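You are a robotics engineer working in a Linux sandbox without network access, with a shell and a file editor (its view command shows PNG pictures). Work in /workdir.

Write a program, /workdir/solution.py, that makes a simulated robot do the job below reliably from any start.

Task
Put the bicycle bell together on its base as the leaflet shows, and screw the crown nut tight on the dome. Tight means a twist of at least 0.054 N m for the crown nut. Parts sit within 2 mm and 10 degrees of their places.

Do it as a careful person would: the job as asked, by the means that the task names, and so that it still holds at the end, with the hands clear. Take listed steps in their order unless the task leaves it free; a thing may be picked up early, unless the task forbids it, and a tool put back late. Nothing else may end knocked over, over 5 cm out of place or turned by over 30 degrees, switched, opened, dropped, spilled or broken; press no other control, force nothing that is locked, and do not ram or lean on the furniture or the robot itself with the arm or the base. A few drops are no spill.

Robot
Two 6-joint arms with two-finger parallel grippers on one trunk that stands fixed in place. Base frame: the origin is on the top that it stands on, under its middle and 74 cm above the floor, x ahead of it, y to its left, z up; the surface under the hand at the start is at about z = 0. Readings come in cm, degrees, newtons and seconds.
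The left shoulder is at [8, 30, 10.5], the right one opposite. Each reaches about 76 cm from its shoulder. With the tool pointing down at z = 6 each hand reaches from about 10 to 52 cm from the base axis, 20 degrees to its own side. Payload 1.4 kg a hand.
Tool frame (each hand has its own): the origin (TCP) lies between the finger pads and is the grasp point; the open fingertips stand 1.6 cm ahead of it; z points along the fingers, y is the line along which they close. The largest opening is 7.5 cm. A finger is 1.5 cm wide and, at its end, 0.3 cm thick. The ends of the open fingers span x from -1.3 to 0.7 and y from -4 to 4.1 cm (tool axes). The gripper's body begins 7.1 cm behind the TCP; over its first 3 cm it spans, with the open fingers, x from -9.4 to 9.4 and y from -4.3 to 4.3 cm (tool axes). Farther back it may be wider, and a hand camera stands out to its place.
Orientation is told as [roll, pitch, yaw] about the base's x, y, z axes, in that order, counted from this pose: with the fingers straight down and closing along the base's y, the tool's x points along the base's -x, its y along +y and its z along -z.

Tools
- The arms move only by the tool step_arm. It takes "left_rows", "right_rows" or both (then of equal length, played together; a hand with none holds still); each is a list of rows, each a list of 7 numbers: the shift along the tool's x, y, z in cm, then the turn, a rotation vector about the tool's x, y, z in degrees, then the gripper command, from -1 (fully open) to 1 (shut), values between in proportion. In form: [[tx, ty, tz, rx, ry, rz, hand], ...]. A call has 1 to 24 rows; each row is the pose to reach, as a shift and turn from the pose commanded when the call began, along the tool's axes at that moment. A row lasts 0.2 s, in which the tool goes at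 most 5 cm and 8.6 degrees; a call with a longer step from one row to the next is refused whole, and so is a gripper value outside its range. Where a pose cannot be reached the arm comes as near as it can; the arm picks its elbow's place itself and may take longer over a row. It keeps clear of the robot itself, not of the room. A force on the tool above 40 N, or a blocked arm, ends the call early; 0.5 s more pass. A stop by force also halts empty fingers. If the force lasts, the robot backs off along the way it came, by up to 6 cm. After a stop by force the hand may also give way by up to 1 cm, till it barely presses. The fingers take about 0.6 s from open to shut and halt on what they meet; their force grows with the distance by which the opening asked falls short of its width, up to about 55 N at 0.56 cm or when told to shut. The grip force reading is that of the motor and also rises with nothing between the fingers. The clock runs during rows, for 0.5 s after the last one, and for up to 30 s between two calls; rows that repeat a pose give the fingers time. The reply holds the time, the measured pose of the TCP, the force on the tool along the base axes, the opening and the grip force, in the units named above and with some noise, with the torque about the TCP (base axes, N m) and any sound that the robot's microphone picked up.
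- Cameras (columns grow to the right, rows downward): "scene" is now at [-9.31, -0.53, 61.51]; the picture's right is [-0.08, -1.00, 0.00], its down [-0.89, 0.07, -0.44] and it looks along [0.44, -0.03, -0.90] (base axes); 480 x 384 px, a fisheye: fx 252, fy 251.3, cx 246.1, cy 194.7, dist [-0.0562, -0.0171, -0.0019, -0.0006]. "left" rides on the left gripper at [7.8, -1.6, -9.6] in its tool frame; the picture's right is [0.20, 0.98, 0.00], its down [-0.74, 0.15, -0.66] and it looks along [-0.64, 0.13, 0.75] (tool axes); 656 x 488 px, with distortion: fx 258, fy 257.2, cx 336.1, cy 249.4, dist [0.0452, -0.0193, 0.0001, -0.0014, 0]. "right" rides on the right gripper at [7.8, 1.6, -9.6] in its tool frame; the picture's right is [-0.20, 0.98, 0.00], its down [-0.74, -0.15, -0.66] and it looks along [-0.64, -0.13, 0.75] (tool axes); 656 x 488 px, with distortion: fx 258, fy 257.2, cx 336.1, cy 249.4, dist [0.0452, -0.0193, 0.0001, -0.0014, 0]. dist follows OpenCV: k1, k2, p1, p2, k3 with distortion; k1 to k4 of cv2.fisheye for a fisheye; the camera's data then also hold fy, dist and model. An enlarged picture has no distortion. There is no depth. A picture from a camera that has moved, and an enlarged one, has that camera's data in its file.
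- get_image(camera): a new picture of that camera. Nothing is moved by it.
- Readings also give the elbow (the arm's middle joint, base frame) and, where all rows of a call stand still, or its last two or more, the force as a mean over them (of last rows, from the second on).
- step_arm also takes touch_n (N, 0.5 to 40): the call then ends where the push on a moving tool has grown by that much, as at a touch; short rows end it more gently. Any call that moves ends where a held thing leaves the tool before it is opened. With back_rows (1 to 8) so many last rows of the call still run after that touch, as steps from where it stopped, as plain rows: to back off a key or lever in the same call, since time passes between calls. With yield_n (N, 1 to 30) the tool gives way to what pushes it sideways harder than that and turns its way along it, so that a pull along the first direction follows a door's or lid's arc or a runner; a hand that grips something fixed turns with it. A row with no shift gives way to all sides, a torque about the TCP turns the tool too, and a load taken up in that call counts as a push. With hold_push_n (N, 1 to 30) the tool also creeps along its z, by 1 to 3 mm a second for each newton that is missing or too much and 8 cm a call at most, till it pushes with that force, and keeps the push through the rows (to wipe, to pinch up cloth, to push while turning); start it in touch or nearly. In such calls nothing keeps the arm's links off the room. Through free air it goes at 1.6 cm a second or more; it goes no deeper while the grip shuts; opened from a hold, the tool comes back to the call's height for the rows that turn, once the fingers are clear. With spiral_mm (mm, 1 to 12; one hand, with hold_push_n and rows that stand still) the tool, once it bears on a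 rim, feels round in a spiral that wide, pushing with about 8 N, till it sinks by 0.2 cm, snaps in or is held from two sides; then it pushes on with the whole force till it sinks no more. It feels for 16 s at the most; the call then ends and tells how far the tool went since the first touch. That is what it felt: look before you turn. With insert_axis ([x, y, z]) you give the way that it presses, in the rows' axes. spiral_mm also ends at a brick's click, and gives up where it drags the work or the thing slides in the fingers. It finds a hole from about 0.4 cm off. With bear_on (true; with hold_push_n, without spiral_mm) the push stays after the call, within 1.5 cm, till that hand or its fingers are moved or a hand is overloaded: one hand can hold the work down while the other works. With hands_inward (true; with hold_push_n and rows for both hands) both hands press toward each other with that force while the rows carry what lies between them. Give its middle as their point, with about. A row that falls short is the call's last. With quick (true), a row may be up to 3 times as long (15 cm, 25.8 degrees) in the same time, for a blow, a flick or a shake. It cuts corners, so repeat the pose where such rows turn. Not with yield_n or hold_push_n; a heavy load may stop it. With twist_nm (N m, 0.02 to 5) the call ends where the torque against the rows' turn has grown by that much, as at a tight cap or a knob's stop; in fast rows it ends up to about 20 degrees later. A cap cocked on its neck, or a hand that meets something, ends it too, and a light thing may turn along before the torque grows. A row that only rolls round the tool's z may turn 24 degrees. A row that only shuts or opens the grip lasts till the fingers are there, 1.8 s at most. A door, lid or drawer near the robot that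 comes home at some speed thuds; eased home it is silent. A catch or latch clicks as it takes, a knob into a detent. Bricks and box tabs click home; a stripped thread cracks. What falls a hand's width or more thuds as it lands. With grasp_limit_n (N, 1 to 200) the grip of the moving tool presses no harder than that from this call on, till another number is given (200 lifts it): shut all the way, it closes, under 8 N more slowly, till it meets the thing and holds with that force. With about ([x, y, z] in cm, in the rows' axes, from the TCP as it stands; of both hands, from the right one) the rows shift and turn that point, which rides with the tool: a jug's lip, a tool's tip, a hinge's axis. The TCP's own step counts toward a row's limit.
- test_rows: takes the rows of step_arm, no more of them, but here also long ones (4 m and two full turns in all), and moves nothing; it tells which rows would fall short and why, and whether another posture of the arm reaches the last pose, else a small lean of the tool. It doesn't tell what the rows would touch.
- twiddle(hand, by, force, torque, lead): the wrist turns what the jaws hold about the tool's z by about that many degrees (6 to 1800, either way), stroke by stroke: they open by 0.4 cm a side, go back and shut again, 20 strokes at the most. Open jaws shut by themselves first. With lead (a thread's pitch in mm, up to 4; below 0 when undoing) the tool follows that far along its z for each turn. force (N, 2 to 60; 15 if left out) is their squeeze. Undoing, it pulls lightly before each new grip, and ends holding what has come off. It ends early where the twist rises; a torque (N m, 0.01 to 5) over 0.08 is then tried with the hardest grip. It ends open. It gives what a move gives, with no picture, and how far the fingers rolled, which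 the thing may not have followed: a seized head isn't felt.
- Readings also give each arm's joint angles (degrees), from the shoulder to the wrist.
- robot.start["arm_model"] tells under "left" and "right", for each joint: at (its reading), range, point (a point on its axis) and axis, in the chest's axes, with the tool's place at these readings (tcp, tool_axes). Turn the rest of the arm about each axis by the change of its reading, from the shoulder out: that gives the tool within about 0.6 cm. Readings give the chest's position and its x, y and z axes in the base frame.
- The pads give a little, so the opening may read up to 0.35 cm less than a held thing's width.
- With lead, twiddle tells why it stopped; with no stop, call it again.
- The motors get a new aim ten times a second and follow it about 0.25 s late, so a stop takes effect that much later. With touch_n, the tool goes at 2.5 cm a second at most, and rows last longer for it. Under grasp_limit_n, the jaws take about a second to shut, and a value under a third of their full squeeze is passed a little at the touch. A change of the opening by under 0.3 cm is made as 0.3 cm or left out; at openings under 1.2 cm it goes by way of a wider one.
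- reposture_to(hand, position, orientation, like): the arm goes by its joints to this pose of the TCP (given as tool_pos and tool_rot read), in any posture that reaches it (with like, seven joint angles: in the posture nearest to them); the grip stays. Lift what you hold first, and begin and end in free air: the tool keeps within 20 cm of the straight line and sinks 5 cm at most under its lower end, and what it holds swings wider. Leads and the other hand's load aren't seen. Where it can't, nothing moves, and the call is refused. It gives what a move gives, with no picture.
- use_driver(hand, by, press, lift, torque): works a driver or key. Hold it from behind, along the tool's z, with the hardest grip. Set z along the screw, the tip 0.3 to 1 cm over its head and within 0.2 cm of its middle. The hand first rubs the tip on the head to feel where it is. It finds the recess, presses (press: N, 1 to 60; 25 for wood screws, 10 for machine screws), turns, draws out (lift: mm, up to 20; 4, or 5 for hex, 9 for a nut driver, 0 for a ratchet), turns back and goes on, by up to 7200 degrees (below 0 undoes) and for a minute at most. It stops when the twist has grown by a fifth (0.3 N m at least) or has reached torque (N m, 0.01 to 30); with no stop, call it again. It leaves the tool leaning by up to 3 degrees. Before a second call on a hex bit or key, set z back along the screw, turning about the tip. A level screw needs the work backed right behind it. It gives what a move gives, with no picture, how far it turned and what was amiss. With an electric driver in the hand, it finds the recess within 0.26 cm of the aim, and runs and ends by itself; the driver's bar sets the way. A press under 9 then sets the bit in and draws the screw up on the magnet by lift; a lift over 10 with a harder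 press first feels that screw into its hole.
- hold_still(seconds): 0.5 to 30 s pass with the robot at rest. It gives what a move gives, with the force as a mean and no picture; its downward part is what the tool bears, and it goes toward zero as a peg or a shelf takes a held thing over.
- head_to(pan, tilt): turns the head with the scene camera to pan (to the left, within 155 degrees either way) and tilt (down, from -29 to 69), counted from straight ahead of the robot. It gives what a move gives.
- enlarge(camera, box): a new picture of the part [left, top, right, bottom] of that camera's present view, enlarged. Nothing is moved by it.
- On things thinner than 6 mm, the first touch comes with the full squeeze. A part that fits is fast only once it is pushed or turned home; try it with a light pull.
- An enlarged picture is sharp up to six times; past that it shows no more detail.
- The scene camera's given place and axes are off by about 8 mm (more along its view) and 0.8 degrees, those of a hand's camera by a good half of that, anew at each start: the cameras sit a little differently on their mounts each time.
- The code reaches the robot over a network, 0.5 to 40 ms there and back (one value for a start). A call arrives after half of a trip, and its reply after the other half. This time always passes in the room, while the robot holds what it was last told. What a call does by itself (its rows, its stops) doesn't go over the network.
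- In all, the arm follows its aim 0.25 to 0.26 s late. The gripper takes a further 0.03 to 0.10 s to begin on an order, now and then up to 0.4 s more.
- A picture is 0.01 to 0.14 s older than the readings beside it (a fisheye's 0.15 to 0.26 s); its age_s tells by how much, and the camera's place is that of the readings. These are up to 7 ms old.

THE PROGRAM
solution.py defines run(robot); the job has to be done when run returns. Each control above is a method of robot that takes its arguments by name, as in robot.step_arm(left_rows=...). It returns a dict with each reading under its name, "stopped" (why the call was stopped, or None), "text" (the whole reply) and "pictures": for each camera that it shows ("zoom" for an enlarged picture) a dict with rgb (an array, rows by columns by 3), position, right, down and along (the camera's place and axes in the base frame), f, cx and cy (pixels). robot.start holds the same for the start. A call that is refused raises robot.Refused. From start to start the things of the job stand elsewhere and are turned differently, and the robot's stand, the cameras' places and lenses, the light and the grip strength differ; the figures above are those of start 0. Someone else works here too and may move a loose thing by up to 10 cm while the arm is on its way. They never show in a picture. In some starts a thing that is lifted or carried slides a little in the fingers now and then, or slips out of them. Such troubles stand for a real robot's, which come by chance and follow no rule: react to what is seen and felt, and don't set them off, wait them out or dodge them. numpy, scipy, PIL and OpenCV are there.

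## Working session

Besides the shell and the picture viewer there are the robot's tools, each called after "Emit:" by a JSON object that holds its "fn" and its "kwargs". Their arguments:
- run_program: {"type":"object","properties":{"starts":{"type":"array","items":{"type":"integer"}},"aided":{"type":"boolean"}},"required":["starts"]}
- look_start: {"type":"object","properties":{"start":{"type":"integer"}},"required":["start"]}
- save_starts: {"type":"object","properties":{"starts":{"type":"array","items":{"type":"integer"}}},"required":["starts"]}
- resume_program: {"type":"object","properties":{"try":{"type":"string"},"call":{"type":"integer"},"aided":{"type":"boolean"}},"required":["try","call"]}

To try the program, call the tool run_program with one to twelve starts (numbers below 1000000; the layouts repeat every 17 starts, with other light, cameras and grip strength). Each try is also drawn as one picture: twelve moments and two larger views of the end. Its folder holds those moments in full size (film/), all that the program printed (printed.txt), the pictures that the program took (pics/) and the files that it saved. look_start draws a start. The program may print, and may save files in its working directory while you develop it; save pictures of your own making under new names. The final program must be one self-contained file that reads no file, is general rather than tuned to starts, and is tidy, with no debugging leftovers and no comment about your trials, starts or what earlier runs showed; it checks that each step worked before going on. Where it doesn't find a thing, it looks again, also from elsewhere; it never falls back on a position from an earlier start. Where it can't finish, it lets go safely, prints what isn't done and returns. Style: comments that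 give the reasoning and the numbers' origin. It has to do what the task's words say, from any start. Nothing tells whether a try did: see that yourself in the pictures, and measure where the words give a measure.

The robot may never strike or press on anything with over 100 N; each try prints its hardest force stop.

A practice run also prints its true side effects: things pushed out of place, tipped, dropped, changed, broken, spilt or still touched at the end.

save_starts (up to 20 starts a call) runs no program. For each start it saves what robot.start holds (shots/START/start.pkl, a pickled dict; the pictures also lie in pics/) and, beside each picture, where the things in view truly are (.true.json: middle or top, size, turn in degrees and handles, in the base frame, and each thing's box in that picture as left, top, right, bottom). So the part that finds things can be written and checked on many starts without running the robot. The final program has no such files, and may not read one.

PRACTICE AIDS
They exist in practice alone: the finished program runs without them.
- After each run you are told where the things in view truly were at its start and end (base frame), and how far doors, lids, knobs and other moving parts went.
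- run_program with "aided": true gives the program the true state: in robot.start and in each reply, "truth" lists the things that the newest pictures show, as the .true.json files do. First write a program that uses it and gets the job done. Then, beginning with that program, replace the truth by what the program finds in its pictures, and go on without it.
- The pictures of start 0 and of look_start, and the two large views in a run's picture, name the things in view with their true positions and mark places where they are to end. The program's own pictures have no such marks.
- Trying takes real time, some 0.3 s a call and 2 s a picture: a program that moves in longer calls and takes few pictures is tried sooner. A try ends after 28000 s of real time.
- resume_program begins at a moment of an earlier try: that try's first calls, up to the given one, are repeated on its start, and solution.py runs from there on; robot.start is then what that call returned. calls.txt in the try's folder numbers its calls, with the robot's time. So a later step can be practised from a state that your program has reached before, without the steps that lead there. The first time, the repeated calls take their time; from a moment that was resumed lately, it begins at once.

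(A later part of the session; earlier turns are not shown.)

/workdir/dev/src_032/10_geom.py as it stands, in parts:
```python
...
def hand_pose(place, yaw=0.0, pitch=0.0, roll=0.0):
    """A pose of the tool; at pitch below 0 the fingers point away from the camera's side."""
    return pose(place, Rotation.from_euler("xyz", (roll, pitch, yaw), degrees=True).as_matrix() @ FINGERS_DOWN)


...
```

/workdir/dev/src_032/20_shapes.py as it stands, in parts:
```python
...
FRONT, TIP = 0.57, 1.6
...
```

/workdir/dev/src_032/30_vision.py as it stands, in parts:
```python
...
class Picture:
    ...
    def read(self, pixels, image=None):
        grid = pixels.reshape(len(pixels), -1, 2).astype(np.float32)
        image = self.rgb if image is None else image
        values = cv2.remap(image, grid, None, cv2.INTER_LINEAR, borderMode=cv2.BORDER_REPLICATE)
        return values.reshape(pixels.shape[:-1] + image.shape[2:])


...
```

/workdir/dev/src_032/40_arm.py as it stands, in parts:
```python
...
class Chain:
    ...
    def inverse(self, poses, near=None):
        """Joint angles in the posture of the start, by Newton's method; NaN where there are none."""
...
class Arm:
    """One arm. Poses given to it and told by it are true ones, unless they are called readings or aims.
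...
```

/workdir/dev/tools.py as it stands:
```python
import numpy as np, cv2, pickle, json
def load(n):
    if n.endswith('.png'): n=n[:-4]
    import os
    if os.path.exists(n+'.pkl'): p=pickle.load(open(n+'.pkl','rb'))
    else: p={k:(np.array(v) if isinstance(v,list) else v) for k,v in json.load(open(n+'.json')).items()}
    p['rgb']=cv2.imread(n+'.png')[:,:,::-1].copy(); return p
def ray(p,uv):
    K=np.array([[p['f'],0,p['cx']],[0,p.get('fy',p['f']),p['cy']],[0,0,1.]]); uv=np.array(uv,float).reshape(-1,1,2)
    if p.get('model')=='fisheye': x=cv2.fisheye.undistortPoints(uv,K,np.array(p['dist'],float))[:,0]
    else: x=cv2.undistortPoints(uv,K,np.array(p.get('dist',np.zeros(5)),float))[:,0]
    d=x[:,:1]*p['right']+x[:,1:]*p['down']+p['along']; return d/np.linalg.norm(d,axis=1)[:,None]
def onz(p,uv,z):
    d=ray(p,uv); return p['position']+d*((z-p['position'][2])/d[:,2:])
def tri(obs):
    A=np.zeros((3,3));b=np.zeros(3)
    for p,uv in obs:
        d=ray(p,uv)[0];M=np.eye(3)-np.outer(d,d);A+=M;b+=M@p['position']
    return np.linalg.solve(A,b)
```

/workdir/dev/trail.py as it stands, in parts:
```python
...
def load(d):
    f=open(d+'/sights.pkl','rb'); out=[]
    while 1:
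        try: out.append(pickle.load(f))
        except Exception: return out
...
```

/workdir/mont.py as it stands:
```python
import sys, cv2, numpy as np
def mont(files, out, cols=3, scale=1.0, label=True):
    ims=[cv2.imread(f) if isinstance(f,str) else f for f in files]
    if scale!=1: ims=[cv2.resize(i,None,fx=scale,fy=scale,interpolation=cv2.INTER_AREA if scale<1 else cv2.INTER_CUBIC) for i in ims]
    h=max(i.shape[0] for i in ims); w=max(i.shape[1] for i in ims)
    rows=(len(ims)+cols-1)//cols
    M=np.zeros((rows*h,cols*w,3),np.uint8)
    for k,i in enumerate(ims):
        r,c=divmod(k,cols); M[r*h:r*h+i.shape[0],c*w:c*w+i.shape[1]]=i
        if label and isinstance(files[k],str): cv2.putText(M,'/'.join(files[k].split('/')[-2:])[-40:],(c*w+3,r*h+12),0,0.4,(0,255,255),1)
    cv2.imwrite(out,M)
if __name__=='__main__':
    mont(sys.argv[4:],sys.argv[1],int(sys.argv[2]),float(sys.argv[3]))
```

```bash
cd /workdir && for s in 221 224 226 228 229 230 231 232 233 234; do echo "=== $s"; grep -E "^twiddled" runs/032_start$s/log.txt | cut -c1-200;  grep -E "^twist" runs/032_start$s/log.txt | awk '{if($2!=w){printf "\n want %s fr %.3f:",$2,$4; w=$2}; printf " %.3f",$3} END{print ""}'; done
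```

```text
=== 221
twiddled fingers rolled: 720.0; strokes: 6 height 0.3275097250015122 -67.67618092702706 2.21
twiddled fingers rolled: 720.0; strokes: 6 height 0.19090916762890764 -68.22242116606357 2.21
twiddled fingers rolled: 720.0; strokes: 6 height 0.05203934451101766 -68.12172093509453 2.21
twiddled fingers rolled: 454.0; strokes: 5; stopped: the twist at the wrist rose to the torque asked for height -0.01879425445940086 -36.31400143748799 2.21

 want 0.09 fr -0.010: 0.035 0.032 0.040 0.053 0.071 0.066 0.082 0.069 0.060 0.066 0.063 0.054 0.078
 want 0.08 fr 0.020: 0.034 0.006 0.014 0.004 0.004 0.015 -0.007 0.014 0.006 0.009 -0.015 -0.003 -0.002
 want 0.07 fr 0.010: 0.016 0.019 0.119 0.108
=== 224
twiddled fingers rolled: 720.0; strokes: 5 height 0.31403930275222436 -56.814958520117855 2.2
twiddled fingers rolled: 720.0; strokes: 5 height 0.18151590137550855 -56.04045648983656 2.2
twiddled fingers rolled: 720.0; strokes: 5 height 0.044502489420267466 -55.70354674488347 2.2
twiddled fingers rolled: 469.0; strokes: 5; stopped: the twist at the wrist rose to the torque asked for height -0.021064438907808736 64.73296026212934 2.2
twiddled fingers rolled: 9.0; strokes: 2; stopped: the twist at the wrist rose to the torque asked for height -0.02173022890864118 -48.62635021065621 2.2

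 want 0.09 fr -0.000: 0.026 0.063 0.037 0.052 0.063 0.048 0.046 0.051 0.052 0.065 0.074 0.070 0.072
 want 0.08 fr 0.008: 0.053 0.049 0.055 0.036 0.058 0.042 0.025 0.043 0.040 0.039 0.020 0.023 0.014
 want 0.09 fr 0.005: 0.017 0.123 0.123
=== 226
twiddled fingers rolled: 720.0; strokes: 6 height 0.33637748655490185 -64.40679370035534 2.2
twiddled fingers rolled: 720.0; strokes: 6 height 0.19118959235075828 -64.95613147725649 2.2
twiddled fingers rolled: 720.0; strokes: 6 height 0.06617503346646458 -66.40665878847534 2.2
twiddled fingers rolled: 468.0; strokes: 5; stopped: the twist at the wrist rose to the torque asked for height 0.0076778465526174955 -22.41684191801105 2.1

 want 0.09 fr 0.008: 0.026 0.033 0.033 0.071 0.053 0.044 0.053 0.037 0.028 0.044 0.055 0.037 0.038
 want 0.08 fr 0.015: 0.023 0.027 0.024 0.015 0.013 0.030 0.021 0.031 0.043 0.038 0.032 0.023 0.025
 want 0.07 fr 0.008: 0.017 0.032 0.019 0.019 -0.007 -0.001 0.094 0.145
=== 228
twiddled fingers rolled: 720.0; strokes: 5 height 0.32392246682055337 -59.80216551747213 2.2
twiddled fingers rolled: 720.0; strokes: 5 height 0.19167917165562898 -57.92900021291547 2.2
twiddled fingers rolled: 720.0; strokes: 5 height 0.0576434294145205 -56.81455264289325 2.2
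twiddled fingers rolled: 250.0; strokes: 4; stopped: the twist at the wrist rose to the torque asked for height -0.0037644482674590307 22.83277817593247 2.2

 want 0.09 fr 0.011: 0.116 0.120
=== 229
twiddled fingers rolled: 720.0; strokes: 6 height 0.34030384713402206 -42.85376623098302 2.2
twiddled fingers rolled: 720.0; strokes: 6 height 0.19792754026324566 -45.10829050535683 2.18
twiddled fingers rolled: 720.0; strokes: 6 height 0.05782333535081641 -47.614164310406814 2.18
twiddled fingers rolled: 449.0; strokes: 7; stopped: the twist at the wrist rose to the torque asked for height -0.006505475539013261 -3.4081688168741184 2.09

 want 0.09 fr 0.012: 0.032 0.041 0.039 0.035 0.046 0.028 0.033 0.052 0.042 0.052 0.055 0.045 0.053
 want 0.08 fr 0.004: 0.040 0.062 0.052 0.064 0.040 0.030 0.044 0.026 0.022 0.019 0.025 0.029 0.029
 want 0.07 fr 0.010: -0.003 0.008 -0.002 0.027 0.009 0.031 0.113
=== 230
twiddled fingers rolled: 700.0; strokes: 5; stopped: the grip shut on nothing height 0.32418443145488496 -68.00399864857542 2.09
twiddled fingers rolled: 646.0; strokes: 6 height 0.20719951427147443 -21.648346893968526 2.24
twiddled fingers rolled: 490.0; strokes: 4; stopped: the grip shut on nothing height 0.11056284564585006 -67.58358960948716 2.09
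twiddled fingers rolled: 720.0; strokes: 5 height -0.018934810631495935 97.56582435005265 2.17
twiddled fingers rolled: 47.0; strokes: 2; stopped: the twist at the wrist rose to the torque asked for height -0.02556753416472546 -23.71241792755109 2.2

 want 0.09 fr 0.001: 0.023 0.049 0.037 0.053 0.046 0.028 0.029 0.010 0.057 0.039 0.048 0.059 0.081
 want 0.08 fr 0.002: 0.042 0.067 0.045 0.054 0.058 0.065 0.058 0.069 0.074 0.081 0.070 0.080 0.066
 want 0.07 fr 0.010: 0.035 0.032 0.038 0.041 0.038 0.033 0.037 0.024 0.009 -0.014 0.009 0.020 0.020 -0.004 -0.016 0.008 -0.018 -0.003 0.019 0.071 0.044 0.063 0.146
=== 231
twiddled fingers rolled: 720.0; strokes: 6 height 0.33276197433286825 -59.16902793596293 2.2
twiddled fingers rolled: 720.0; strokes: 6 height 0.19230072833299694 -61.2241699347977 2.17
twiddled fingers rolled: 720.0; strokes: 6 height 0.04530985768552043 -63.37085071890317 2.2
twiddled fingers rolled: 246.0; strokes: 4; stopped: the twist at the wrist rose to the torque asked for height 0.00633821880160923 -38.49552467534269 2.2

 want 0.09 fr 0.018: 0.013 0.128 0.060
=== 232
twiddled fingers rolled: 376.0; strokes: 7 height 0.39208893135244693 27.906886499573417 2.2
twiddled fingers rolled: 420.0; strokes: 7 height 0.325946708210461 37.517498805394 2.18
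twiddled fingers rolled: 260.0; strokes: 8 height 0.27514330141253396 58.52611850134916 2.27
twiddled fingers rolled: 360.0; strokes: 8 height 0.21198626471839788 43.667496374727605 2.17
twiddled fingers rolled: 332.0; strokes: 8 height 0.15083975518902903 41.68362887771151 2.24
twiddled fingers rolled: 270.0; strokes: 8 height 0.09503970265991946 52.85797118754887 2.18
twiddled fingers rolled: 450.0; strokes: 8 height -0.0030670588044028335 29.111847341882438 2.18
twiddled fingers rolled: 1.0; strokes: 2; stopped: the twist at the wrist rose to the torque asked for height 0.0002170838161319466 72.5731481126587 2.09

 want 0.09 fr 0.012: 0.140 0.137
=== 233
twiddled fingers rolled: 450.0; strokes: 8 height 0.39022288597062094 -41.44121030819368 2.2
twiddled fingers rolled: 720.0; strokes: 6 height 0.25465960756206485 -42.668858098907855 2.2
twiddled fingers rolled: 720.0; strokes: 6 height 0.11843859297877124 -42.724907876488906 2.2
twiddled fingers rolled: 529.0; strokes: 6; stopped: the twist at the wrist rose to the torque asked for height 0.016129080291435116 -46.16090551968684 2.08

 want 0.09 fr 0.004: 0.148 0.134
=== 234
twiddled fingers rolled: 180.0; strokes: 2; stopped: the grip shut on nothing height 0.6117272458190985 -69.97246792442458 2.13
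twiddled fingers rolled: 720.0; strokes: 6 height 0.34993149877514007 -71.35371126982743 2.21
twiddled fingers rolled: 720.0; strokes: 5 height 0.1860103065638512 94.71427721229968 2.21
twiddled fingers rolled: 720.0; strokes: 5 height 0.046390618340414136 93.0492190238703 2.21
twiddled fingers rolled: 495.0; strokes: 5; stopped: the twist at the wrist rose to the torque asked for height -0.007323773741068962 -5.660551954473667 2.21

 want 0.09 fr 0.014: 0.052 0.043 0.039 0.042 0.035 0.024 0.055 0.005 0.025 0.022 0.027 0.007 -0.001
 want 0.08 fr 0.014: -0.001 0.001 0.013 0.009 0.011 0.011 0.106 0.137
```

```bash
cd /workdir && for s in 224 230; do echo "=== $s"; grep -n -B22 -A6 "TROUBLE crown" runs/032_start$s/log.txt | grep -v "^[0-9]*-twist" | cut -c1-170; done; echo; grep -n -B30 -A3 "TROUBLE crown" runs/032_start234/log.txt | cut -c1-230
```

```text
=== 224
791-#505 t1300 c269 base left sup 0.68 n 164 [-0.03  0.04  0.06 -0.25  0.14 -0.28]
792-#506 t1300 c269 orient right sup 0.88 n 246 [ 0.03  0.03 -0.14  0.17  0.02 -0.09]
793-#507 t1300 c269 base right sup 0.64 n 157 [ 0.05  0.27 -0.15 -0.02  0.02 -0.11]
794-#508 t1300 c269 watch crown nut sup 0.84 n 263 [ 0.01 -0.02 -0.05  0.54 -0.    0.  ]
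795-   miss [-0.04 -0.02 -0.05] False 0.0
809-#509 t1396 c270 orient left sup 0.84 n 166 [ 0.02  0.02 -0.05 -0.02  0.21 -0.24]
810-#510 t1396 c270 base left sup 0.67 n 137 [ 0.01  0.    0.02  0.01 -0.01 -0.56]
811-#511 t1396 c270 orient right sup 0.86 n 248 [-0.02  0.05 -0.15  0.14 -0.05 -0.17]
812-#512 t1396 c270 base right sup 0.57 n 156 [ 0.03  0.27 -0.15 -0.03  0.01 -0.2 ]
813:TROUBLE crown nut the right camera doesn't find the base where it was
814-#513 t1409 c271 check base  sup 0.78 n 128 [ 0.05  0.06 -0.    0.   -0.   -1.18]
815-#514 t1413 c271 base left sup 0.79 n 193 [ 0.2  -0.11 -0.08 -0.45 -0.3  -0.03]
816-#515 t1415 c272 base left sup 0.79 n 182 [-0.12  0.03  0.03 -0.02 -0.11 -0.04]
817-#516 t1420 c272 base left sup 0.90 n 169 [ 0.02  0.04 -0.02  0.03  0.23  0.28]
818-#517 t1423 c272 base left sup 0.84 n 185 [-0.12 -0.03 -0.02 -0.12 -0.56 -0.14]
819-#518 t1431 c273 base right sup 0.79 n 191 [ 0.25 -0.09 -0.14  0.42 -0.43  0.28]
=== 230
882-#554 t1677 c357 watch crown nut sup 0.75 n 326 [ 0.03  0.03 -0.06 -0.69  0.24  0.  ]
883-   miss [-0.18  0.02 -0.09] False 0.0
884-#555 t1682 c358 orient right sup 0.79 n 179 [ 0.06 -0.03 -0.07 -0.25 -0.21  0.46]
885-#556 t1682 c358 base right sup 0.63 n 147 [-0.02 -0.02  0.03  0.22  0.25 -1.05]
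886-#557 t1682 c358 orient left sup 0.83 n 236 [ 0.11 -0.01 -0.2  -0.26  0.08 -0.21]
887-#558 t1682 c358 base left sup 0.61 n 193 [-0.05 -0.01 -0.   -0.08 -0.23 -0.64]
888-#559 t1682 c359 watch crown nut sup 0.74 n 327 [-0.03 -0.02  0.   -0.4   0.27  0.  ]
889-   miss [-0.03 -0.07 -0.  ] False 0.0
900-#560 t1758 c359 orient right sup 0.81 n 173 [-0.16 -0.   -0.12 -0.22 -0.29 -0.14]
901-#561 t1758 c359 base right sup 0.68 n 120 [-0.02 -0.01 -0.01 -0.27 -0.31 -0.81]
902-#562 t1758 c359 orient left sup 0.81 n 240 [ 0.09 -0.01 -0.2  -0.24  0.07 -0.18]
903-#563 t1758 c360 base left sup 0.54 n 197 [-0.05  0.06 -0.   -0.04 -0.13 -0.02]
904:TROUBLE crown nut the left camera doesn't find the base where it was
905-#564 t1767 c360 check base  sup 0.72 n 131 [-0.12  0.05 -0.    0.   -0.   -1.8 ]
906-#565 t1771 c360 base left sup 0.79 n 186 [ 0.07 -0.19 -0.16 -0.41 -0.47 -0.32]
907-#566 t1774 c361 base left sup 0.81 n 183 [-0.06  0.09 -0.02  0.16 -0.28  0.17]
908-#567 t1778 c361 base left sup 0.89 n 180 [-0.06 -0.05  0.03  0.19 -0.11  0.24]
909-#568 t1782 c362 base left sup 0.82 n 167 [ 0.12 -0.14 -0.02  0.06 -0.79  0.01]
910-#569 t1790 c362 base right sup 0.78 n 188 [ 0.1   0.1  -0.03  0.45 -0.16  0.23]

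660-#398 t908 c243 base right sup 0.89 n 146 [ 0.02  0.   -0.   -0.13 -0.05 -0.1 ]
661-#399 t908 c243 orient left sup 0.80 n 231 [ 0.    0.02  0.04 -0.03 -0.01 -0.04]
662-#400 t908 c243 base left sup 0.88 n 197 [ 0.05 -0.04  0.02  0.   -0.02 -0.01]
663-#401 t908 c244 watch crown nut sup 0.80 n 400 [ 0.04  0.04  0.09  0.26 -0.26  0.  ]
664-   at [ 0.01 -0.05 -1.54] 0.3304441617966168 in hand [-0.    0.    0.02  0.33 -0.12 -0.06] lag [-0.13  0.24  0.19] [-2.7 -1.9 -1.8] 1.34
665-#402 t915 c244 orient right sup 0.91 n 172 [ 0.13  0.02 -0.09 -0.17 -0.14 -0.12]
666-#403 t915 c244 base right sup 0.89 n 145 [ 0.   -0.01  0.04 -0.17 -0.15 -0.13]
667-#404 t915 c244 orient left sup 0.80 n 230 [-0.    0.03  0.03 -0.02 -0.03 -0.06]
668-#405 t915 c244 base left sup 0.87 n 196 [ 0.04 -0.03  0.02  0.   -0.03 -0.01]
669-#406 t915 c244 watch crown nut sup 0.78 n 388 [ 0.03  0.09 -0.01 -0.63 -0.28  0.  ]
670-   at [ 0.04  0.04 -0.83] 0.4526214800633522 in hand [-0.   -0.01 -0.04 -0.71  0.05 -0.17] lag [0.01 0.13 0.15] [ 0.  -0.3 -0.3] 1.34
671-#407 t921 c244 orient right sup 0.93 n 173 [ 0.01  0.01 -0.04 -0.01 -0.06  0.03]
672-#408 t921 c245 base right sup 0.88 n 141 [-0.01 -0.01  0.06 -0.11 -0.13 -0.08]
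673-#409 t921 c245 orient left sup 0.81 n 228 [ 0.01  0.01 -0.02 -0.05 -0.08 -0.06]
674-#410 t921 c245 base left sup 0.86 n 193 [ 0.04 -0.02  0.02  0.   -0.04  0.01]
675-#411 t921 c245 watch crown nut sup 0.78 n 389 [-0.02  0.   -0.01  0.33  0.04 -0.  ]
676-   at [-0.01  0.01 -0.67] 0.66293724058992 in hand [-0.01  0.    0.01  0.25  0.17 -0.04] lag [-0.05  0.19 -0.1 ] [1.1 0.8 0.5] 1.34
677-#412 t923 c245 orient right sup 0.92 n 170 [ 0.06 -0.04 -0.07 -0.04  0.03 -0.14]
678-#413 t923 c245 base right sup 0.87 n 146 [ 0.01 -0.02  0.04 -0.13 -0.07 -0.17]
679-#414 t923 c245 orient left sup 0.82 n 230 [-0.01  0.03 -0.   -0.04 -0.06 -0.05]
680-#415 t923 c245 base left sup 0.89 n 190 [ 0.02 -0.01  0.02 -0.   -0.05  0.02]
681-#416 t923 c246 watch crown nut sup 0.80 n 380 [ 0.05  0.01 -0.03 -0.3  -0.31 -0.  ]
682-   at [ 0.02  0.01 -0.52] 0.35509472072008774 in hand [-0.   -0.01 -0.04 -0.29 -0.19 -0.16] lag [-0.04  0.11 -0.03] [1.  1.  0.3] 1.34
683-best seat 0.03 0.48999999999999977 [ 0.  0. -0.] 0.3550947207103445
684-#417 t951 c246 orient right sup 0.92 n 172 [ 0.05  0.01 -0.11 -0.08  0.16  0.01]
685-#418 t951 c246 base right sup 0.79 n 149 [-0.    0.03 -0.06  0.01  0.12  0.02]
686-#419 t951 c246 orient left sup 0.80 n 228 [-0.01 -0.   -0.04 -0.05 -0.15  0.02]
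687-#420 t951 c246 base left sup 0.75 n 188 [ 0.05  0.01  0.04 -0.   -0.06  0.07]
688-#421 t951 c247 watch crown nut sup 0.31 n 392 [-0.1   0.17  0.19  4.26  2.77  0.  ]
689-twiddled fingers rolled: 180.0; strokes: 2; stopped: the grip shut on nothing height 0.6117272458190985 -69.97246792442458 2.13
690:TROUBLE crown nut the nut doesn't take the thread
691-#422 t961 c247 check base  sup 0.80 n 133 [-0.04  0.05 -0.    0.   -0.    0.02]
692-#423 t967 c247 orient left sup 0.92 n 183 [ 0.13 -0.03 -0.08  0.   -0.08  0.08]
693-#424 t967 c258 inspect crown nut 0.00 t32 sup 0.40 n 374 [-0.08 -0.49 -0.27  1.08 32.07  8.02]
```

```bash
cd /workdir && cat dev/env.py; cat > /tmp/lee.py <<'E'
exec(open('/workdir/dev/env.py').read())
class R: start=pickle.load(open('/workdir/shots/0/start.pkl','rb'))
for side in('left','right'):
    a=Arm(R,side); print(side,a.chain.limits.tolist())
    for xy in [(33,-2),(28,-7),(33,-7),(28,-2),(33,-12),(33,8),(23,-12),(33,3),(23,3)]:
        out=[]
        for z in (9.7,10.3,11.5):
            T=hand_pose((*xy,z+TIP+0.1),-60*a.outward); ang=a.chain.inverse(T)[0]; out.append(ang.round(1)[1:5].tolist())
        print(xy,out)
E
python3 /tmp/lee.py; grep -n -A60 "PLAN crown" runs/032_start232/log.txt | grep -v -E "orient|base (left|right)" | cut -c1-260 | head -70
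```

```text
import sys,glob,pickle,json,time,os; sys.path.insert(0,'/workdir')
from mont import mont
for f in sorted(glob.glob('/workdir/src/*.py')): exec(compile(open(f).read(),f,'exec'))
exec(open('/workdir/dev/tools.py').read()); exec(open('/workdir/dev/calib2.py').read())
np.set_printoptions(precision=3,suppress=True,linewidth=170)
def P_(n,camera=None):
    p=load(n)
    if 'dist' in p and p.get('model')!='fisheye':
        K=np.array([[p['f'],0,p['cx']],[0,p['fy'],p['cy']],[0,0,1.]]); p['rgb']=cv2.undistort(p['rgb'],K,np.array(p['dist'],float))
    return Picture(p,camera_pose(p) if camera is None else camera)
class Fake:
    def __init__(s,st): s.start=pickle.load(open(f'/workdir/shots/{st}/start.pkl','rb'))
_small={}
def noted(run,n):
    """pictures of note n of a run, with the cameras as the program had them"""
    cams,name,T,T0=pickle.load(open(f'{run}/n{n:03d}.pkl','rb'))[:4]
    if run not in _small:
        fs=sorted(glob.glob(run+'/pics/*_zoom.png')); _small[run]=(fs,np.array([cv2.resize((cv2.imread(f)/255.)**.7,(40,30),interpolation=cv2.INTER_AREA).ravel() if cv2.imread(f) is not None else 0 for f in fs]))
    fs,S=_small[run]; out=[]
    for k,c in enumerate(cams):
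        im=cv2.resize(cv2.imread(f'{run}/n{n:03d}_{k}.jpg')/255.,(40,30),interpolation=cv2.INTER_AREA).ravel()
        out.append(P_(fs[np.abs(S-im).sum(1).argmin()],c[0]))
    return out,T,T0
SURVEY=sorted(glob.glob('/workdir/runs/019_start*'))
def survey(d):
    out,TR=pickle.load(open(d+'/survey.pkl','rb')); pics=[]
    for n,(kind,data,cam) in enumerate(out):
        data=dict(data,rgb=cv2.imread(f'{d}/s{n:02d}.png')[:,:,::-1]); p=Picture(data,cam); p.kind=kind; p.data=data; pics.append(p)
    st=int(d.split('start')[1])%17
    for c in('scene','left','right'):
        for x in json.load(open(f'/workdir/shots/{st}/pics/000_{c}.true.json'))['things']: TR.setdefault(x['name'],x)
    b=TR['bell base']['centre']; return pics,TR,level(b[0],b[1],7.1)
def true_poses(TR,W):
    def tp(n,z):
        x=TR.get(n); return None if x is None else level(x['centre'][0],x['centre'][1],x['centre'][2]-z,x['yaw'])
    return [W@level(6.5,13.5,-5.4),tp('lever spring',.3),W@level(-1,13.5,-5.6),W@level(-1,8.5,-5.4),tp('rotor arm',.95),W@level(-6.2,-8.5,-5.4),W@level(-6.2,-13.5,-5.4),tp('bell dome',1.07),tp('crown nut',.5)]
left [[-148.0, 173.0], [-88.0, 118.0], [2.0, 175.0], [-88.0, 88.0], [2.0, 178.0], [-118.0, 118.0]]
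(33, -2) [[50.4, 34.7, 94.9, 90.0], [51.7, 30.7, 97.6, 90.0], [nan, nan, nan, nan]]
(28, -7) [[nan, nan, nan, nan], [nan, nan, nan, nan], [nan, nan, nan, nan]]
(33, -7) [[nan, nan, nan, nan], [nan, nan, nan, nan], [nan, nan, nan, nan]]
(28, -2) [[38.3, 55.8, 85.9, 90.0], [38.7, 53.8, 87.5, 90.0], [39.6, 49.5, 90.9, 90.0]]
(33, -12) [[nan, nan, nan, nan], [nan, nan, nan, nan], [nan, nan, nan, nan]]
(33, 8) [[26.6, 74.2, 79.2, 90.0], [26.7, 72.7, 80.6, 90.0], [27.0, 69.5, 83.5, 90.0]]
(23, -12) [[nan, nan, nan, nan], [nan, nan, nan, nan], [nan, nan, nan, nan]]
(33, 3) [[35.9, 59.7, 84.3, 90.0], [36.2, 57.9, 85.9, 90.0], [37.0, 53.9, 89.2, 90.0]]
(23, 3) [[20.2, 83.3, 76.6, 90.0], [20.2, 81.9, 77.9, 90.0], [20.3, 78.9, 80.7, 90.0]]
right [[-148.0, 173.0], [-88.0, 118.0], [2.0, 175.0], [-88.0, 88.0], [2.0, 178.0], [-118.0, 118.0]]
(33, -2) [[38.2, 56.0, 85.8, 90.0], [38.5, 54.1, 87.4, 90.0], [39.5, 49.7, 90.8, 90.0]]
(28, -7) [[19.7, 83.9, 76.4, 90.0], [19.7, 82.5, 77.8, 90.0], [19.9, 79.6, 80.6, 90.0]]
(33, -7) [[28.2, 71.7, 80.0, 90.0], [28.4, 70.2, 81.5, 90.0], [28.7, 66.9, 84.4, 90.0]]
(28, -2) [[29.1, 70.5, 80.4, 90.0], [29.2, 68.9, 81.9, 90.0], [29.6, 65.6, 84.8, 90.0]]
(33, -12) [[20.5, 82.8, 76.7, 90.0], [20.5, 81.4, 78.1, 90.0], [20.7, 78.5, 80.8, 90.0]]
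(33, 8) [[nan, nan, nan, nan], [nan, nan, nan, nan], [nan, nan, nan, nan]]
(23, -12) [[4.1, 102.9, 73.0, 90.0], [4.0, 101.6, 74.4, 90.0], [4.0, 98.9, 77.1, 90.0]]
(33, 3) [[56.3, 23.3, 100.3, 90.0], [nan, nan, nan, nan], [nan, nan, nan, nan]]
(23, 3) [[33.2, 64.1, 82.7, 90.0], [33.4, 62.4, 84.2, 90.0], [34.0, 58.7, 87.3, 90.0]]
615:PLAN crown nut left m3.40 sl0.0 pl1.40 as0.00 [32.11 25.18  0.01] t0 [  0.  -0. -71.] [   0.    0. -120.] [0.   0.   0.17]
617-#373 t847 c232 part crown nut sup 0.78 n 375 [-0.11 -0.12 -0.01 -0.01 -0.03 -4.38]
618-   slide [ 0.  0. -0.]
620-#375 t848 c233 part crown nut sup 0.76 n 375 [-0.15  0.    0.    0.02 -0.06 -1.2 ]
621-   slide [ 0.  0. -0.]
622-   miss [-0.    0.07 -0.95] False 0.0
624-#377 t854 c233 part crown nut sup 0.75 n 375 [-0.03 -0.04  0.02 -0.01 -0.05 -2.46]
625-   slide [ 0.  0. -0.]
626-   miss [-0.11  0.03  0.04] False 0.0
628-#379 t859 c233 part crown nut sup 0.75 n 375 [ 0.09 -0.02 -0.   -0.01 -0.04 -1.47]
629-   slide [ 0.  0. -0.]
630-   miss [ 0.02 -0.05 -0.02] False 0.0
631-grasped 1.33 1.42 [0.1  0.   0.   0.19 0.15 0.27]
632-stand by right 4.361183959544402 44.3807183667242
633-oracle left hand would fall short: row 8, 9, 10, 11, 12 (row 8: joint 6 at its end (1 is at the shoulder); short by 8.4 cm and 132.0 degrees; another posture of the arm reaches the last pose)
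638-#384 t872 c235 watch crown nut sup 0.81 n 366 [ 0.09 -0.07  0.01 -0.45  0.26  0.  ]
639-#385 t872 c240 watch crown nut sup 0.81 n 367 [ 0.02 -0.01  0.01 -0.3   0.55 -0.  ]
640-   at [-0.    0.25 -1.37] 0.21543017745211962 in hand [ 0.02 -0.01  0.01 -0.3   0.6   0.04] lag [ 0.1  -0.19  0.07] [-0.2  0.4 -0.7] 1.33
641-best seat 0.03 0.48999999999999977 [0. 0. 0.] 0.21543017745337548
646-#390 t884 c241 watch crown nut sup 0.80 n 365 [-0.04  0.03  0.01 -0.11 -0.16  0.  ]
647-   at [-0.01  0.03 -0.87] 0.1220786089396938 in hand [ 0.03  0.   -0.    0.12  0.03 -0.09] lag [-0.05 -0.22 -0.06] [ 0.2  1.2 -0.7] 1.33
652-#395 t886 c242 watch crown nut sup 0.81 n 357 [-0.05  0.03 -0.02 -0.17 -0.07 -0.  ]
653-   at [-0.02 -0.01 -0.46] 0.07333625802811009 in hand [-0.01 -0.   -0.   -0.15  0.01  0.02] lag [-0.07 -0.24 -0.08] [ 2.1 -1.5  2.3] 1.33
654-best seat 0.03 0.48999999999999977 [ 0.  0. -0.] 0.07333625806987523
659-#400 t950 c243 watch crown nut sup 0.83 n 373 [ 0.01  0.01  0.03  0.34 -0.36  0.  ]
660-twiddled fingers rolled: 376.0; strokes: 7 height 0.39208893135244693 27.906886499573417 2.2
665-#405 t957 c243 watch crown nut sup 0.81 n 338 [ 0.01  0.    0.01  0.05 -0.53 -0.  ]
666-   miss [ 0.07 -0.1   0.26] False 0.0
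667-stopped ['time_s: 958.0', 'left hand out of reach, approached as far as the arm can: row 1 (row 1: joint 4 at its end (1 is at the shoulder); short by 0.5 cm and 0.0 degrees)', "left joints allow a turn about the tool's z of: [10.0, -90.0]"]
668-TROUBLE crown nut the left hand stopped short (out of reach)
669-#406 t967 c244 check base  sup 0.74 n 142 [-0.01  0.04 -0.    0.   -0.   -0.03]
671-#408 t972 c248 inspect crown nut 1.07 t0 sup 0.76 n 375 [-0.02 -0.03  0.09  0.09 -0.    9.31]
672-stand by left 5.959488378806389 33.974226899984146
673-oracle right hand would fall short: row 8, 9, 10, 11 (row 8: joint 6 at its end (1 is at the shoulder); short by 7.5 cm and 128.0 degrees; another posture of the arm reaches the last pose)
--
679:PLAN crown nut left m2.81 sl0.0 pl1.40 as0.00 [33.02  3.21 10.12] t0 [-0. -0. 54.] [   0.    0. -120.] [0.   0.   0.17]
680-stand by right 4.13517441954885 35.847773661728674
681-oracle left hand would fall short: row 1, 2, 4, 5, 6, 7, 8, 11, 12, 13, 14 (row 1: joint 6 at its end (1 is at the shoulder); short by 7.3 cm and 128.0 degrees; another posture of the arm reaches the last pose)
686-#418 t1001 c252 watch crown nut sup 0.78 n 481 [ 0.04  0.01 -0.02  0.26 -0.35  0.  ]
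691-#423 t1004 c253 watch crown nut sup 0.83 n 479 [-0.03  0.    0.02  0.14 -0.39  0.  ]
692-   miss [ 0.1   0.08 -0.92] False 0.0
697-#428 t1010 c254 watch crown nut sup 0.80 n 477 [ 0.    0.    0.    0.09  0.11 -0.  ]
698-   miss [0.04 0.03 0.02] False 0.0
699-grasped 1.33 1.42 [ 0.01  0.01  0.01 -0.04  0.3  -0.07]
704-#433 t1014 c255 watch crown nut sup 0.84 n 394 [-0.04  0.   -0.01 -0.35 -0.17  0.  ]
705-#434 t1014 c260 watch crown nut sup 0.84 n 394 [-0.04  0.   -0.03 -0.28 -0.24  0.  ]
706-   at [-0.02 -0.   -0.4 ] 0.9865198743951206 in hand [-0.04 -0.   -0.02 -0.32 -0.17  0.03] lag [0.07 0.05 0.04] [-0.5  0.4  0.1] 1.33
707-best seat 0.03 0.48999999999999977 [0. 0. 0.] 0.9865198743968855
712-#439 t1081 c261 watch crown nut sup 0.83 n 396 [ 0.    0.    0.03 -0.04 -0.66  0.  ]
713-twiddled fingers rolled: 420.0; strokes: 7 height 0.325946708210461 37.517498805394 2.18
718-#444 t1088 c262 watch crown nut sup 0.84 n 363 [ 0.01  0.01 -0.01  0.19 -0.51  0.  ]
719-   miss [-0.07 -0.    0.01] False 0.0
724-#449 t1156 c263 watch crown nut sup 0.83 n 434 [ 0.01  0.    0.05  0.41 -0.78 -0.  ]
725-twiddled fingers rolled: 260.0; strokes: 8 height 0.27514330141253396 58.52611850134916 2.27
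730-#454 t1163 c264 watch crown nut sup 0.85 n 417 [ 0.01  0.01 -0.01  0.34 -0.49 -0.  ]
731-   miss [ 0.01 -0.04 -0.08] False 0.0
736-#459 t1169 c265 watch crown nut sup 0.86 n 409 [ 0.    0.   -0.    0.16 -0.   -0.  ]
737-   miss [ 0.05  0.01 -0.04] False 0.0
--
810:PLAN crown nut left m2.85 sl0.0 pl1.40 as0.00 [33.01  3.21  9.73] t0 [  -0.   -0. -135.] [   0.    0. -120.] [0.   0.   0.17]
811-stand by right 4.637300746037875 44.46480899786461
812-oracle left hand would fall short: row 8, 9, 10, 11 (row 8: joint 6 at its end (1 is at the shoulder); short by 8.4 cm and 130.0 degrees; another posture of the arm reaches the last pose)
817-#522 t1538 c284 watch crown nut sup 0.78 n 434 [-0.03 -0.02 -0.   -0.15  0.34 -0.  ]
822-#527 t1540 c285 watch crown nut sup 0.82 n 434 [ 0.    0.   -0.    0.08 -0.05  0.  ]
823-   miss [-0.01  0.03 -1.02] False 0.0
828-#532 t1545 c286 watch crown nut sup 0.81 n 432 [-0.    0.   -0.   -0.11  0.09 -0.  ]
829-   miss [ 0.02  0.05 -0.02] False 0.0
830-grasped 1.33 1.42 [-0.06 -0.   -0.01 -0.01  0.02  0.23]
835-#537 t1550 c287 watch crown nut sup 0.81 n 335 [-0.01  0.    0.01  0.47 -0.04  0.  ]
836-#538 t1550 c293 watch crown nut sup 0.81 n 345 [-0.   -0.01  0.02  0.36 -0.1  -0.  ]
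```

```bash
cd /workdir && R=runs/032_start234; ls $R/n41[0-9]* $R/n42[0-4]*; python3 mont.py v.png 2 1.0 $R/n416_0.jpg $R/n416_1.jpg $R/n421_0.jpg $R/n421_1.jpg; grep -n -B3 -A6 twiddle $R/calls.txt | head -30
```

```text
runs/032_start234/n416.pkl
runs/032_start234/n416_0.jpg
runs/032_start234/n416_1.jpg
runs/032_start234/n421.pkl
runs/032_start234/n421_0.jpg
runs/032_start234/n421_1.jpg
runs/032_start234/n424.pkl
runs/032_start234/n424_0.jpg
917-917 922.9 s enlarge
918-918 923.1 s enlarge
919-919 923.1 s enlarge
920:920 949.8 s twiddle
921-921 951.1 s step_arm
922-922 951.1 s enlarge
923-923 951.1 s enlarge
924-924 951.3 s enlarge
925-925 951.3 s enlarge
926-926 953.5 s step_arm
--
1066-1066 1092.7 s enlarge
1067-1067 1092.9 s enlarge
1068-1068 1092.9 s enlarge
1069:1069 1144.0 s twiddle
1070-1070 1145.1 s step_arm
1071-1071 1145.1 s enlarge
1072-1072 1145.2 s enlarge
1073-1073 1145.3 s enlarge
1074-1074 1145.4 s enlarge
1075-1075 1147.2 s step_arm
--
1082-1082 1151.8 s enlarge
1083-1083 1152.0 s enlarge
1084-1084 1152.1 s enlarge
1085:1085 1194.5 s twiddle
1086-1086 1195.6 s step_arm
1087-1087 1195.6 s enlarge
1088-1088 1195.7 s enlarge
1089-1089 1195.8 s enlarge
```

View /workdir/v.png

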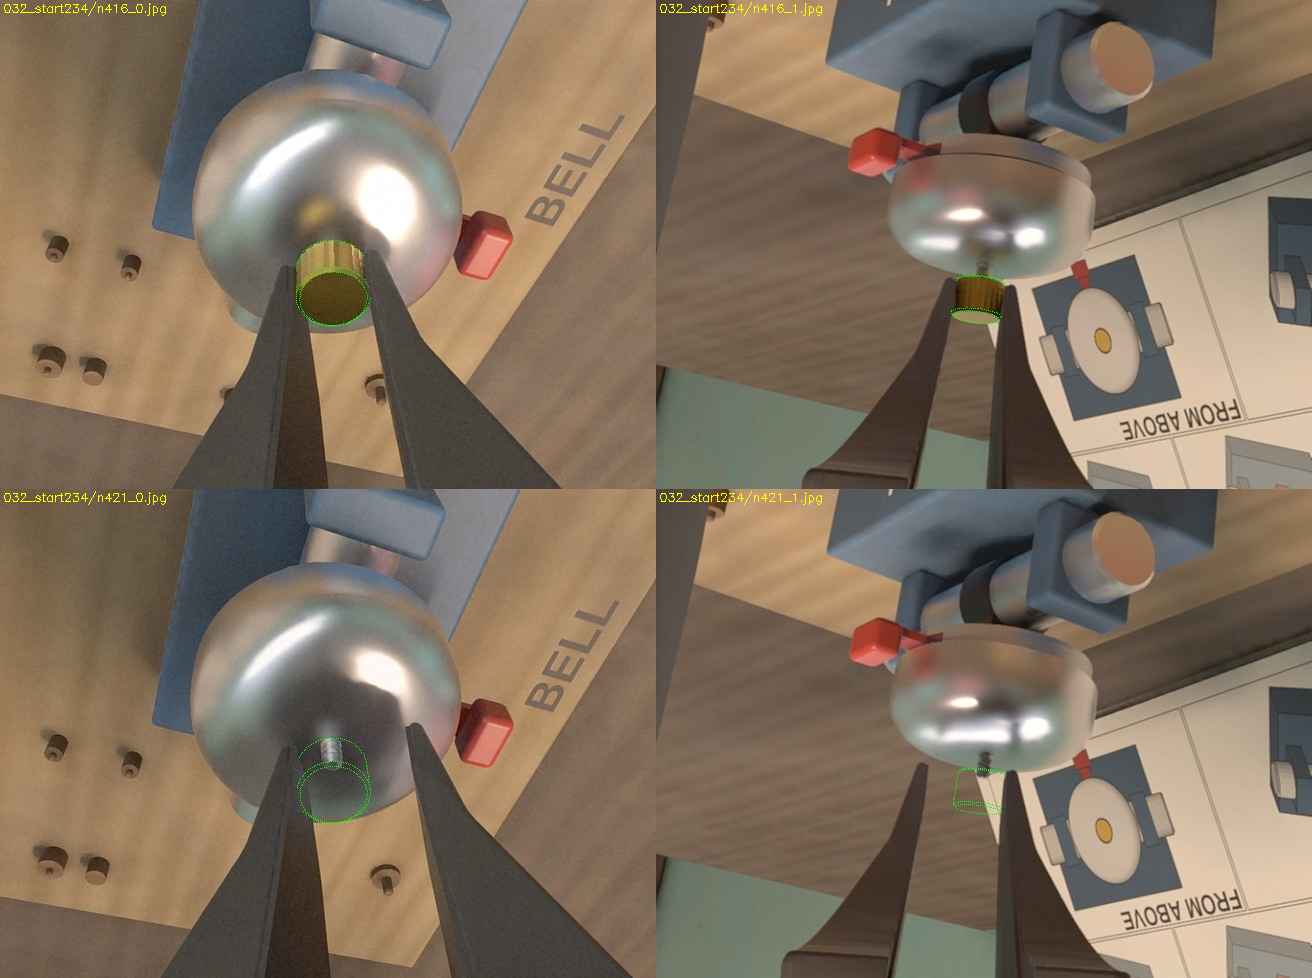

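```bash
cd /workdir && grep -n -E "POST_TOP|NUT_SEAT|THREAD_TOP" src/20_shapes.py | head -5; for d in runs/02[5-9]_* runs/032_*; do [ -f $d/log.txt ] && awk -v d=$d '/^PLAN crown/{f=1} /^   at/{a=$0} /^twiddled/&&f{sub(/in hand.*lag/,"lag",a); print d, substr(a,1,30), substr(a,index(a,"lag")), "|", substr($0,10,90); f=0}' $d/log.txt; done | cut -c1-220
```

```text
13:PIN_TOP, HOOK_TOP, SHOULDER, POST_TOP = 0.94, 0.75, 2.35, 3.3
14:DOME_SEAT, NUT_SEAT, THREAD_TOP = 0.5, 2.62, 3.11  # heights of undersides; the last is the nut's where it meets the thread
33:    solid += lathe([(0.25, 0), (0.25, SHOULDER)], n=20) + pin((0, 0), 0.195, SHOULDER, POST_TOP, 0.095)
runs/026_start136    at [-0.01 -0.   -0.47] 0.60 lag [ 0.07 -0.07 -0.14] [-0.1  0.5 -1.6] 1.32 | fingers rolled: 720.0; strokes: 6 height 0.3370937332361539 -67.04304010174472 2.21
runs/026_start137    at [ 0.02 -0.11 -0.51] 0.82 lag [-0.08 -0.04 -0.07] [ 0.9 -1.8  1.3] 1.33 | fingers rolled: 0.0; strokes: 0; stopped: the wrist has no room to roll height 0.437501639
runs/026_start137    at [ 0.   -0.01 -0.48] 0.52 lag [-0.07 -0.04  0.11] [0.6 0.2 0.6] 1.33 | fingers rolled: 720.0; strokes: 5 height 0.3270157928683286 61.56992620779144 4.21
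runs/026_start141    at [ 0.    0.01 -0.46] 0.55 lag [ 0.01  0.1  -0.01] [ 0.7  0.5 -0.3] 1.3 | fingers rolled: 720.0; strokes: 6 height 0.3205972420171914 -64.03702586763417 2.2
runs/026_start143    at [ 0.01  0.   -0.47] 0.41 lag [-0.01  0.04  0.11] [ 1.1 -0.5  0.6] 1.33 | fingers rolled: 720.0; strokes: 5 height 0.33449035512835046 -61.48015069703553 2.21
runs/026_start144    at [-0.01 -0.   -0.47] 0.33 lag [ 0.01 -0.01  0.05] [0.2 0.7 3.8] 1.32 | fingers rolled: 720.0; strokes: 6 height 0.3559948526162735 -42.17047115704904 2.21
runs/026_start147    at [-0.01 -0.02 -0.46] 0.37 lag [-0.01 -0.1  -0.12] [-0.2  0.6 -1.3] 1.3 | fingers rolled: 390.0; strokes: 8 height 0.39150398124718144 41.84529029316853 2.17
runs/026_start147    at [-0.01 -0.01 -0.01] 0.81 lag [-0.01 -0.1  -0.02] [0.7 0.1 0.1] 1.33 | fingers rolled: 1.0; strokes: 2; stopped: the twist at the wrist rose to the torque asked 
runs/026_start147    at [-0.    0.01 -0.02] 0.66 lag [ 0.08 -0.01  0.04] [-0.2  0.5 -0.4] 1.33 | fingers rolled: 7.0; strokes: 2; stopped: the twist at the wrist rose to the torque asked 
runs/026_start151    at [-0.01 -0.02 -0.47] 1.26 lag [ 0.05  0.03 -0.07] [ 1.  -0.6  1.3] 1.34 | fingers rolled: 720.0; strokes: 5 height 0.3136463311204274 -58.900395134003794 2.21
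runs/026_start152    at [ 0.    0.06 -0.46] 0.31 lag [ 0.1  -0.06 -0.01] [0.2 1.2 0.5] 1.32 | fingers rolled: 720.0; strokes: 6 height 0.34142466718385656 -62.73133208955222 2.28
runs/028_start180    at [-0.02 -0.   -0.46] 0.65 lag [ 0.02  0.09 -0.01] [0.2 1.1 2.1] 1.32 | fingers rolled: 720.0; strokes: 6 height 0.32312258839762187 -57.71518919253117 2.21
runs/028_start190    at [ 0.01 -0.04 -0.45] 0.67 lag [-0.15  0.08  0.08] [ 2.1 -1.4  1.2] 1.32 | fingers rolled: 720.0; strokes: 5 height 0.32162966910548185 -58.43370142211069 2.21
runs/029_start196    at [-0.02  0.03 -0.56] 1.17 lag [ 0.   -0.02  0.01] [ 0.6 -0.9 -0.5] 1.32 | fingers rolled: 520.0; strokes: 4; stopped: the grip shut on nothing height 0.367933550103
runs/029_start196    at [-0.01  0.   -0.37] 0.65 lag [-0.15 -0.01  0.04] [ 1.1 -0.3  0.2] 1.3 | fingers rolled: 720.0; strokes: 5 height 0.2352689666001595 93.70913897112301 2.16
runs/029_start196    at [ 0.01 -0.   -0.16] 0.75 lag [-0.06  0.05 -0.1 ] [-0.9 -0.7 -0.6] 1.32 | fingers rolled: 390.0; strokes: 3; stopped: the grip shut on nothing height 0.085238528014
runs/029_start196    at [ 0.   -0.01 -0.09] 0.36 lag [0.   0.09 0.  ] [-0.3 -0.4  0.7] 1.32 | fingers rolled: 459.0; strokes: 5; stopped: the twist at the wrist rose to the torque aske
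runs/029_start198    at [-0.02 -0.02 -0.47] 0.58 lag [-0.08  0.02 -0.08] [ 0.9 -0.9 -1.4] 1.33 | fingers rolled: 360.0; strokes: 8 height 0.3995777554256108 -88.31245487939455 2.2
runs/029_start198    at [ 0.02 -0.01 -0.22] 0.10 lag [-0.09  0.07 -0.04] [-0.4  0.5  0.5] 1.3 | fingers rolled: 400.0; strokes: 9 height 0.16135089945566072 46.55754991676339 4.18
runs/029_start200    at [-0.01  0.01 -0.46] 0.35 lag [-0.   -0.02  0.03] [0.2 0.3 0.8] 1.33 | fingers rolled: 720.0; strokes: 6 height 0.34594105603543035 -71.18090907843641 2.22
runs/032_start221    at [-0.01  0.01 -0.47] 0.54 lag [-0.   -0.09 -0.03] [0.  0.3 1. ] 1.33 | fingers rolled: 720.0; strokes: 6 height 0.3275097250015122 -67.67618092702706 2.21
runs/032_start224    at [-0.   -0.   -0.45] 0.95 lag [ 0.17  0.05 -0.08] [-0.1  0.5  1.3] 1.32 | fingers rolled: 720.0; strokes: 5 height 0.31403930275222436 -56.814958520117855 2.2
runs/032_start224    at [ 0.04 -0.06  0.04] 0.15 lag [ 0.05 -0.07 -0.08] [-0.8 -1.2 -0.5] 1.32 | fingers rolled: 9.0; strokes: 2; stopped: the twist at the wrist rose to the torque asked 
runs/032_start226    at [-0.01  0.   -0.47] 0.52 lag [ 0.02 -0.05  0.06] [1.2 3.  3.5] 1.33 | fingers rolled: 720.0; strokes: 6 height 0.33637748655490185 -64.40679370035534 2.2
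runs/032_start228    at [ 0.    0.02 -0.56] 0.22 lag [-0.03  0.13 -0.05] [ 0.4  0.  -0.3] 1.33 | fingers rolled: 720.0; strokes: 5 height 0.32392246682055337 -59.80216551747213 2.2
runs/032_start229    at [-0.01  0.01 -0.48] 0.51 lag [-0.   -0.1   0.03] [-0.2  0.2  0.1] 1.31 | fingers rolled: 720.0; strokes: 6 height 0.34030384713402206 -42.85376623098302 2.2
runs/032_start230    at [-0.   -0.01 -0.46] 0.57 lag [ 0.03  0.07 -0.04] [-0.7  0.9  3.3] 1.33 | fingers rolled: 700.0; strokes: 5; stopped: the grip shut on nothing height 0.324184431454
runs/032_start231    at [-0.01 -0.01 -0.47] 0.26 lag [-0.01  0.03  0.03] [-1.3 -0.2  0.1] 1.3 | fingers rolled: 720.0; strokes: 6 height 0.33276197433286825 -59.16902793596293 2.2
runs/032_start232    at [-0.02 -0.01 -0.46] 0.07 lag [-0.07 -0.24 -0.08] [ 2.1 -1.5  2.3] 1.33 | fingers rolled: 376.0; strokes: 7 height 0.39208893135244693 27.906886499573417 2.2
runs/032_start232    at [-0.02 -0.   -0.4 ] 0.98 lag [0.07 0.05 0.04] [-0.5  0.4  0.1] 1.33 | fingers rolled: 420.0; strokes: 7 height 0.325946708210461 37.517498805394 2.18
runs/032_start232    at [-0.01 -0.01 -0.  ] 0.40 lag [ 0.05 -0.01  0.2 ] [ 0.4  0.  -0.6] 1.33 | fingers rolled: 1.0; strokes: 2; stopped: the twist at the wrist rose to the torque asked 
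runs/032_start233    at [-0.03  0.   -0.47] 0.16 lag [0.03 0.18 0.03] [1.3 1.3 3.1] 1.32 | fingers rolled: 450.0; strokes: 8 height 0.39022288597062094 -41.44121030819368 2.2
runs/032_start234    at [ 0.02  0.01 -0.52] 0.35 lag [-0.04  0.11 -0.03] [1.  1.  0.3] 1.34 | fingers rolled: 180.0; strokes: 2; stopped: the grip shut on nothing height 0.611727245819
runs/032_start234    at [ 0.06 -0.04 -0.48] 0.16 lag [-0.06  0.    0.08] [0.7 1.7 0.9] 1.32 | fingers rolled: 720.0; strokes: 6 height 0.34993149877514007 -71.35371126982743 2.21
```

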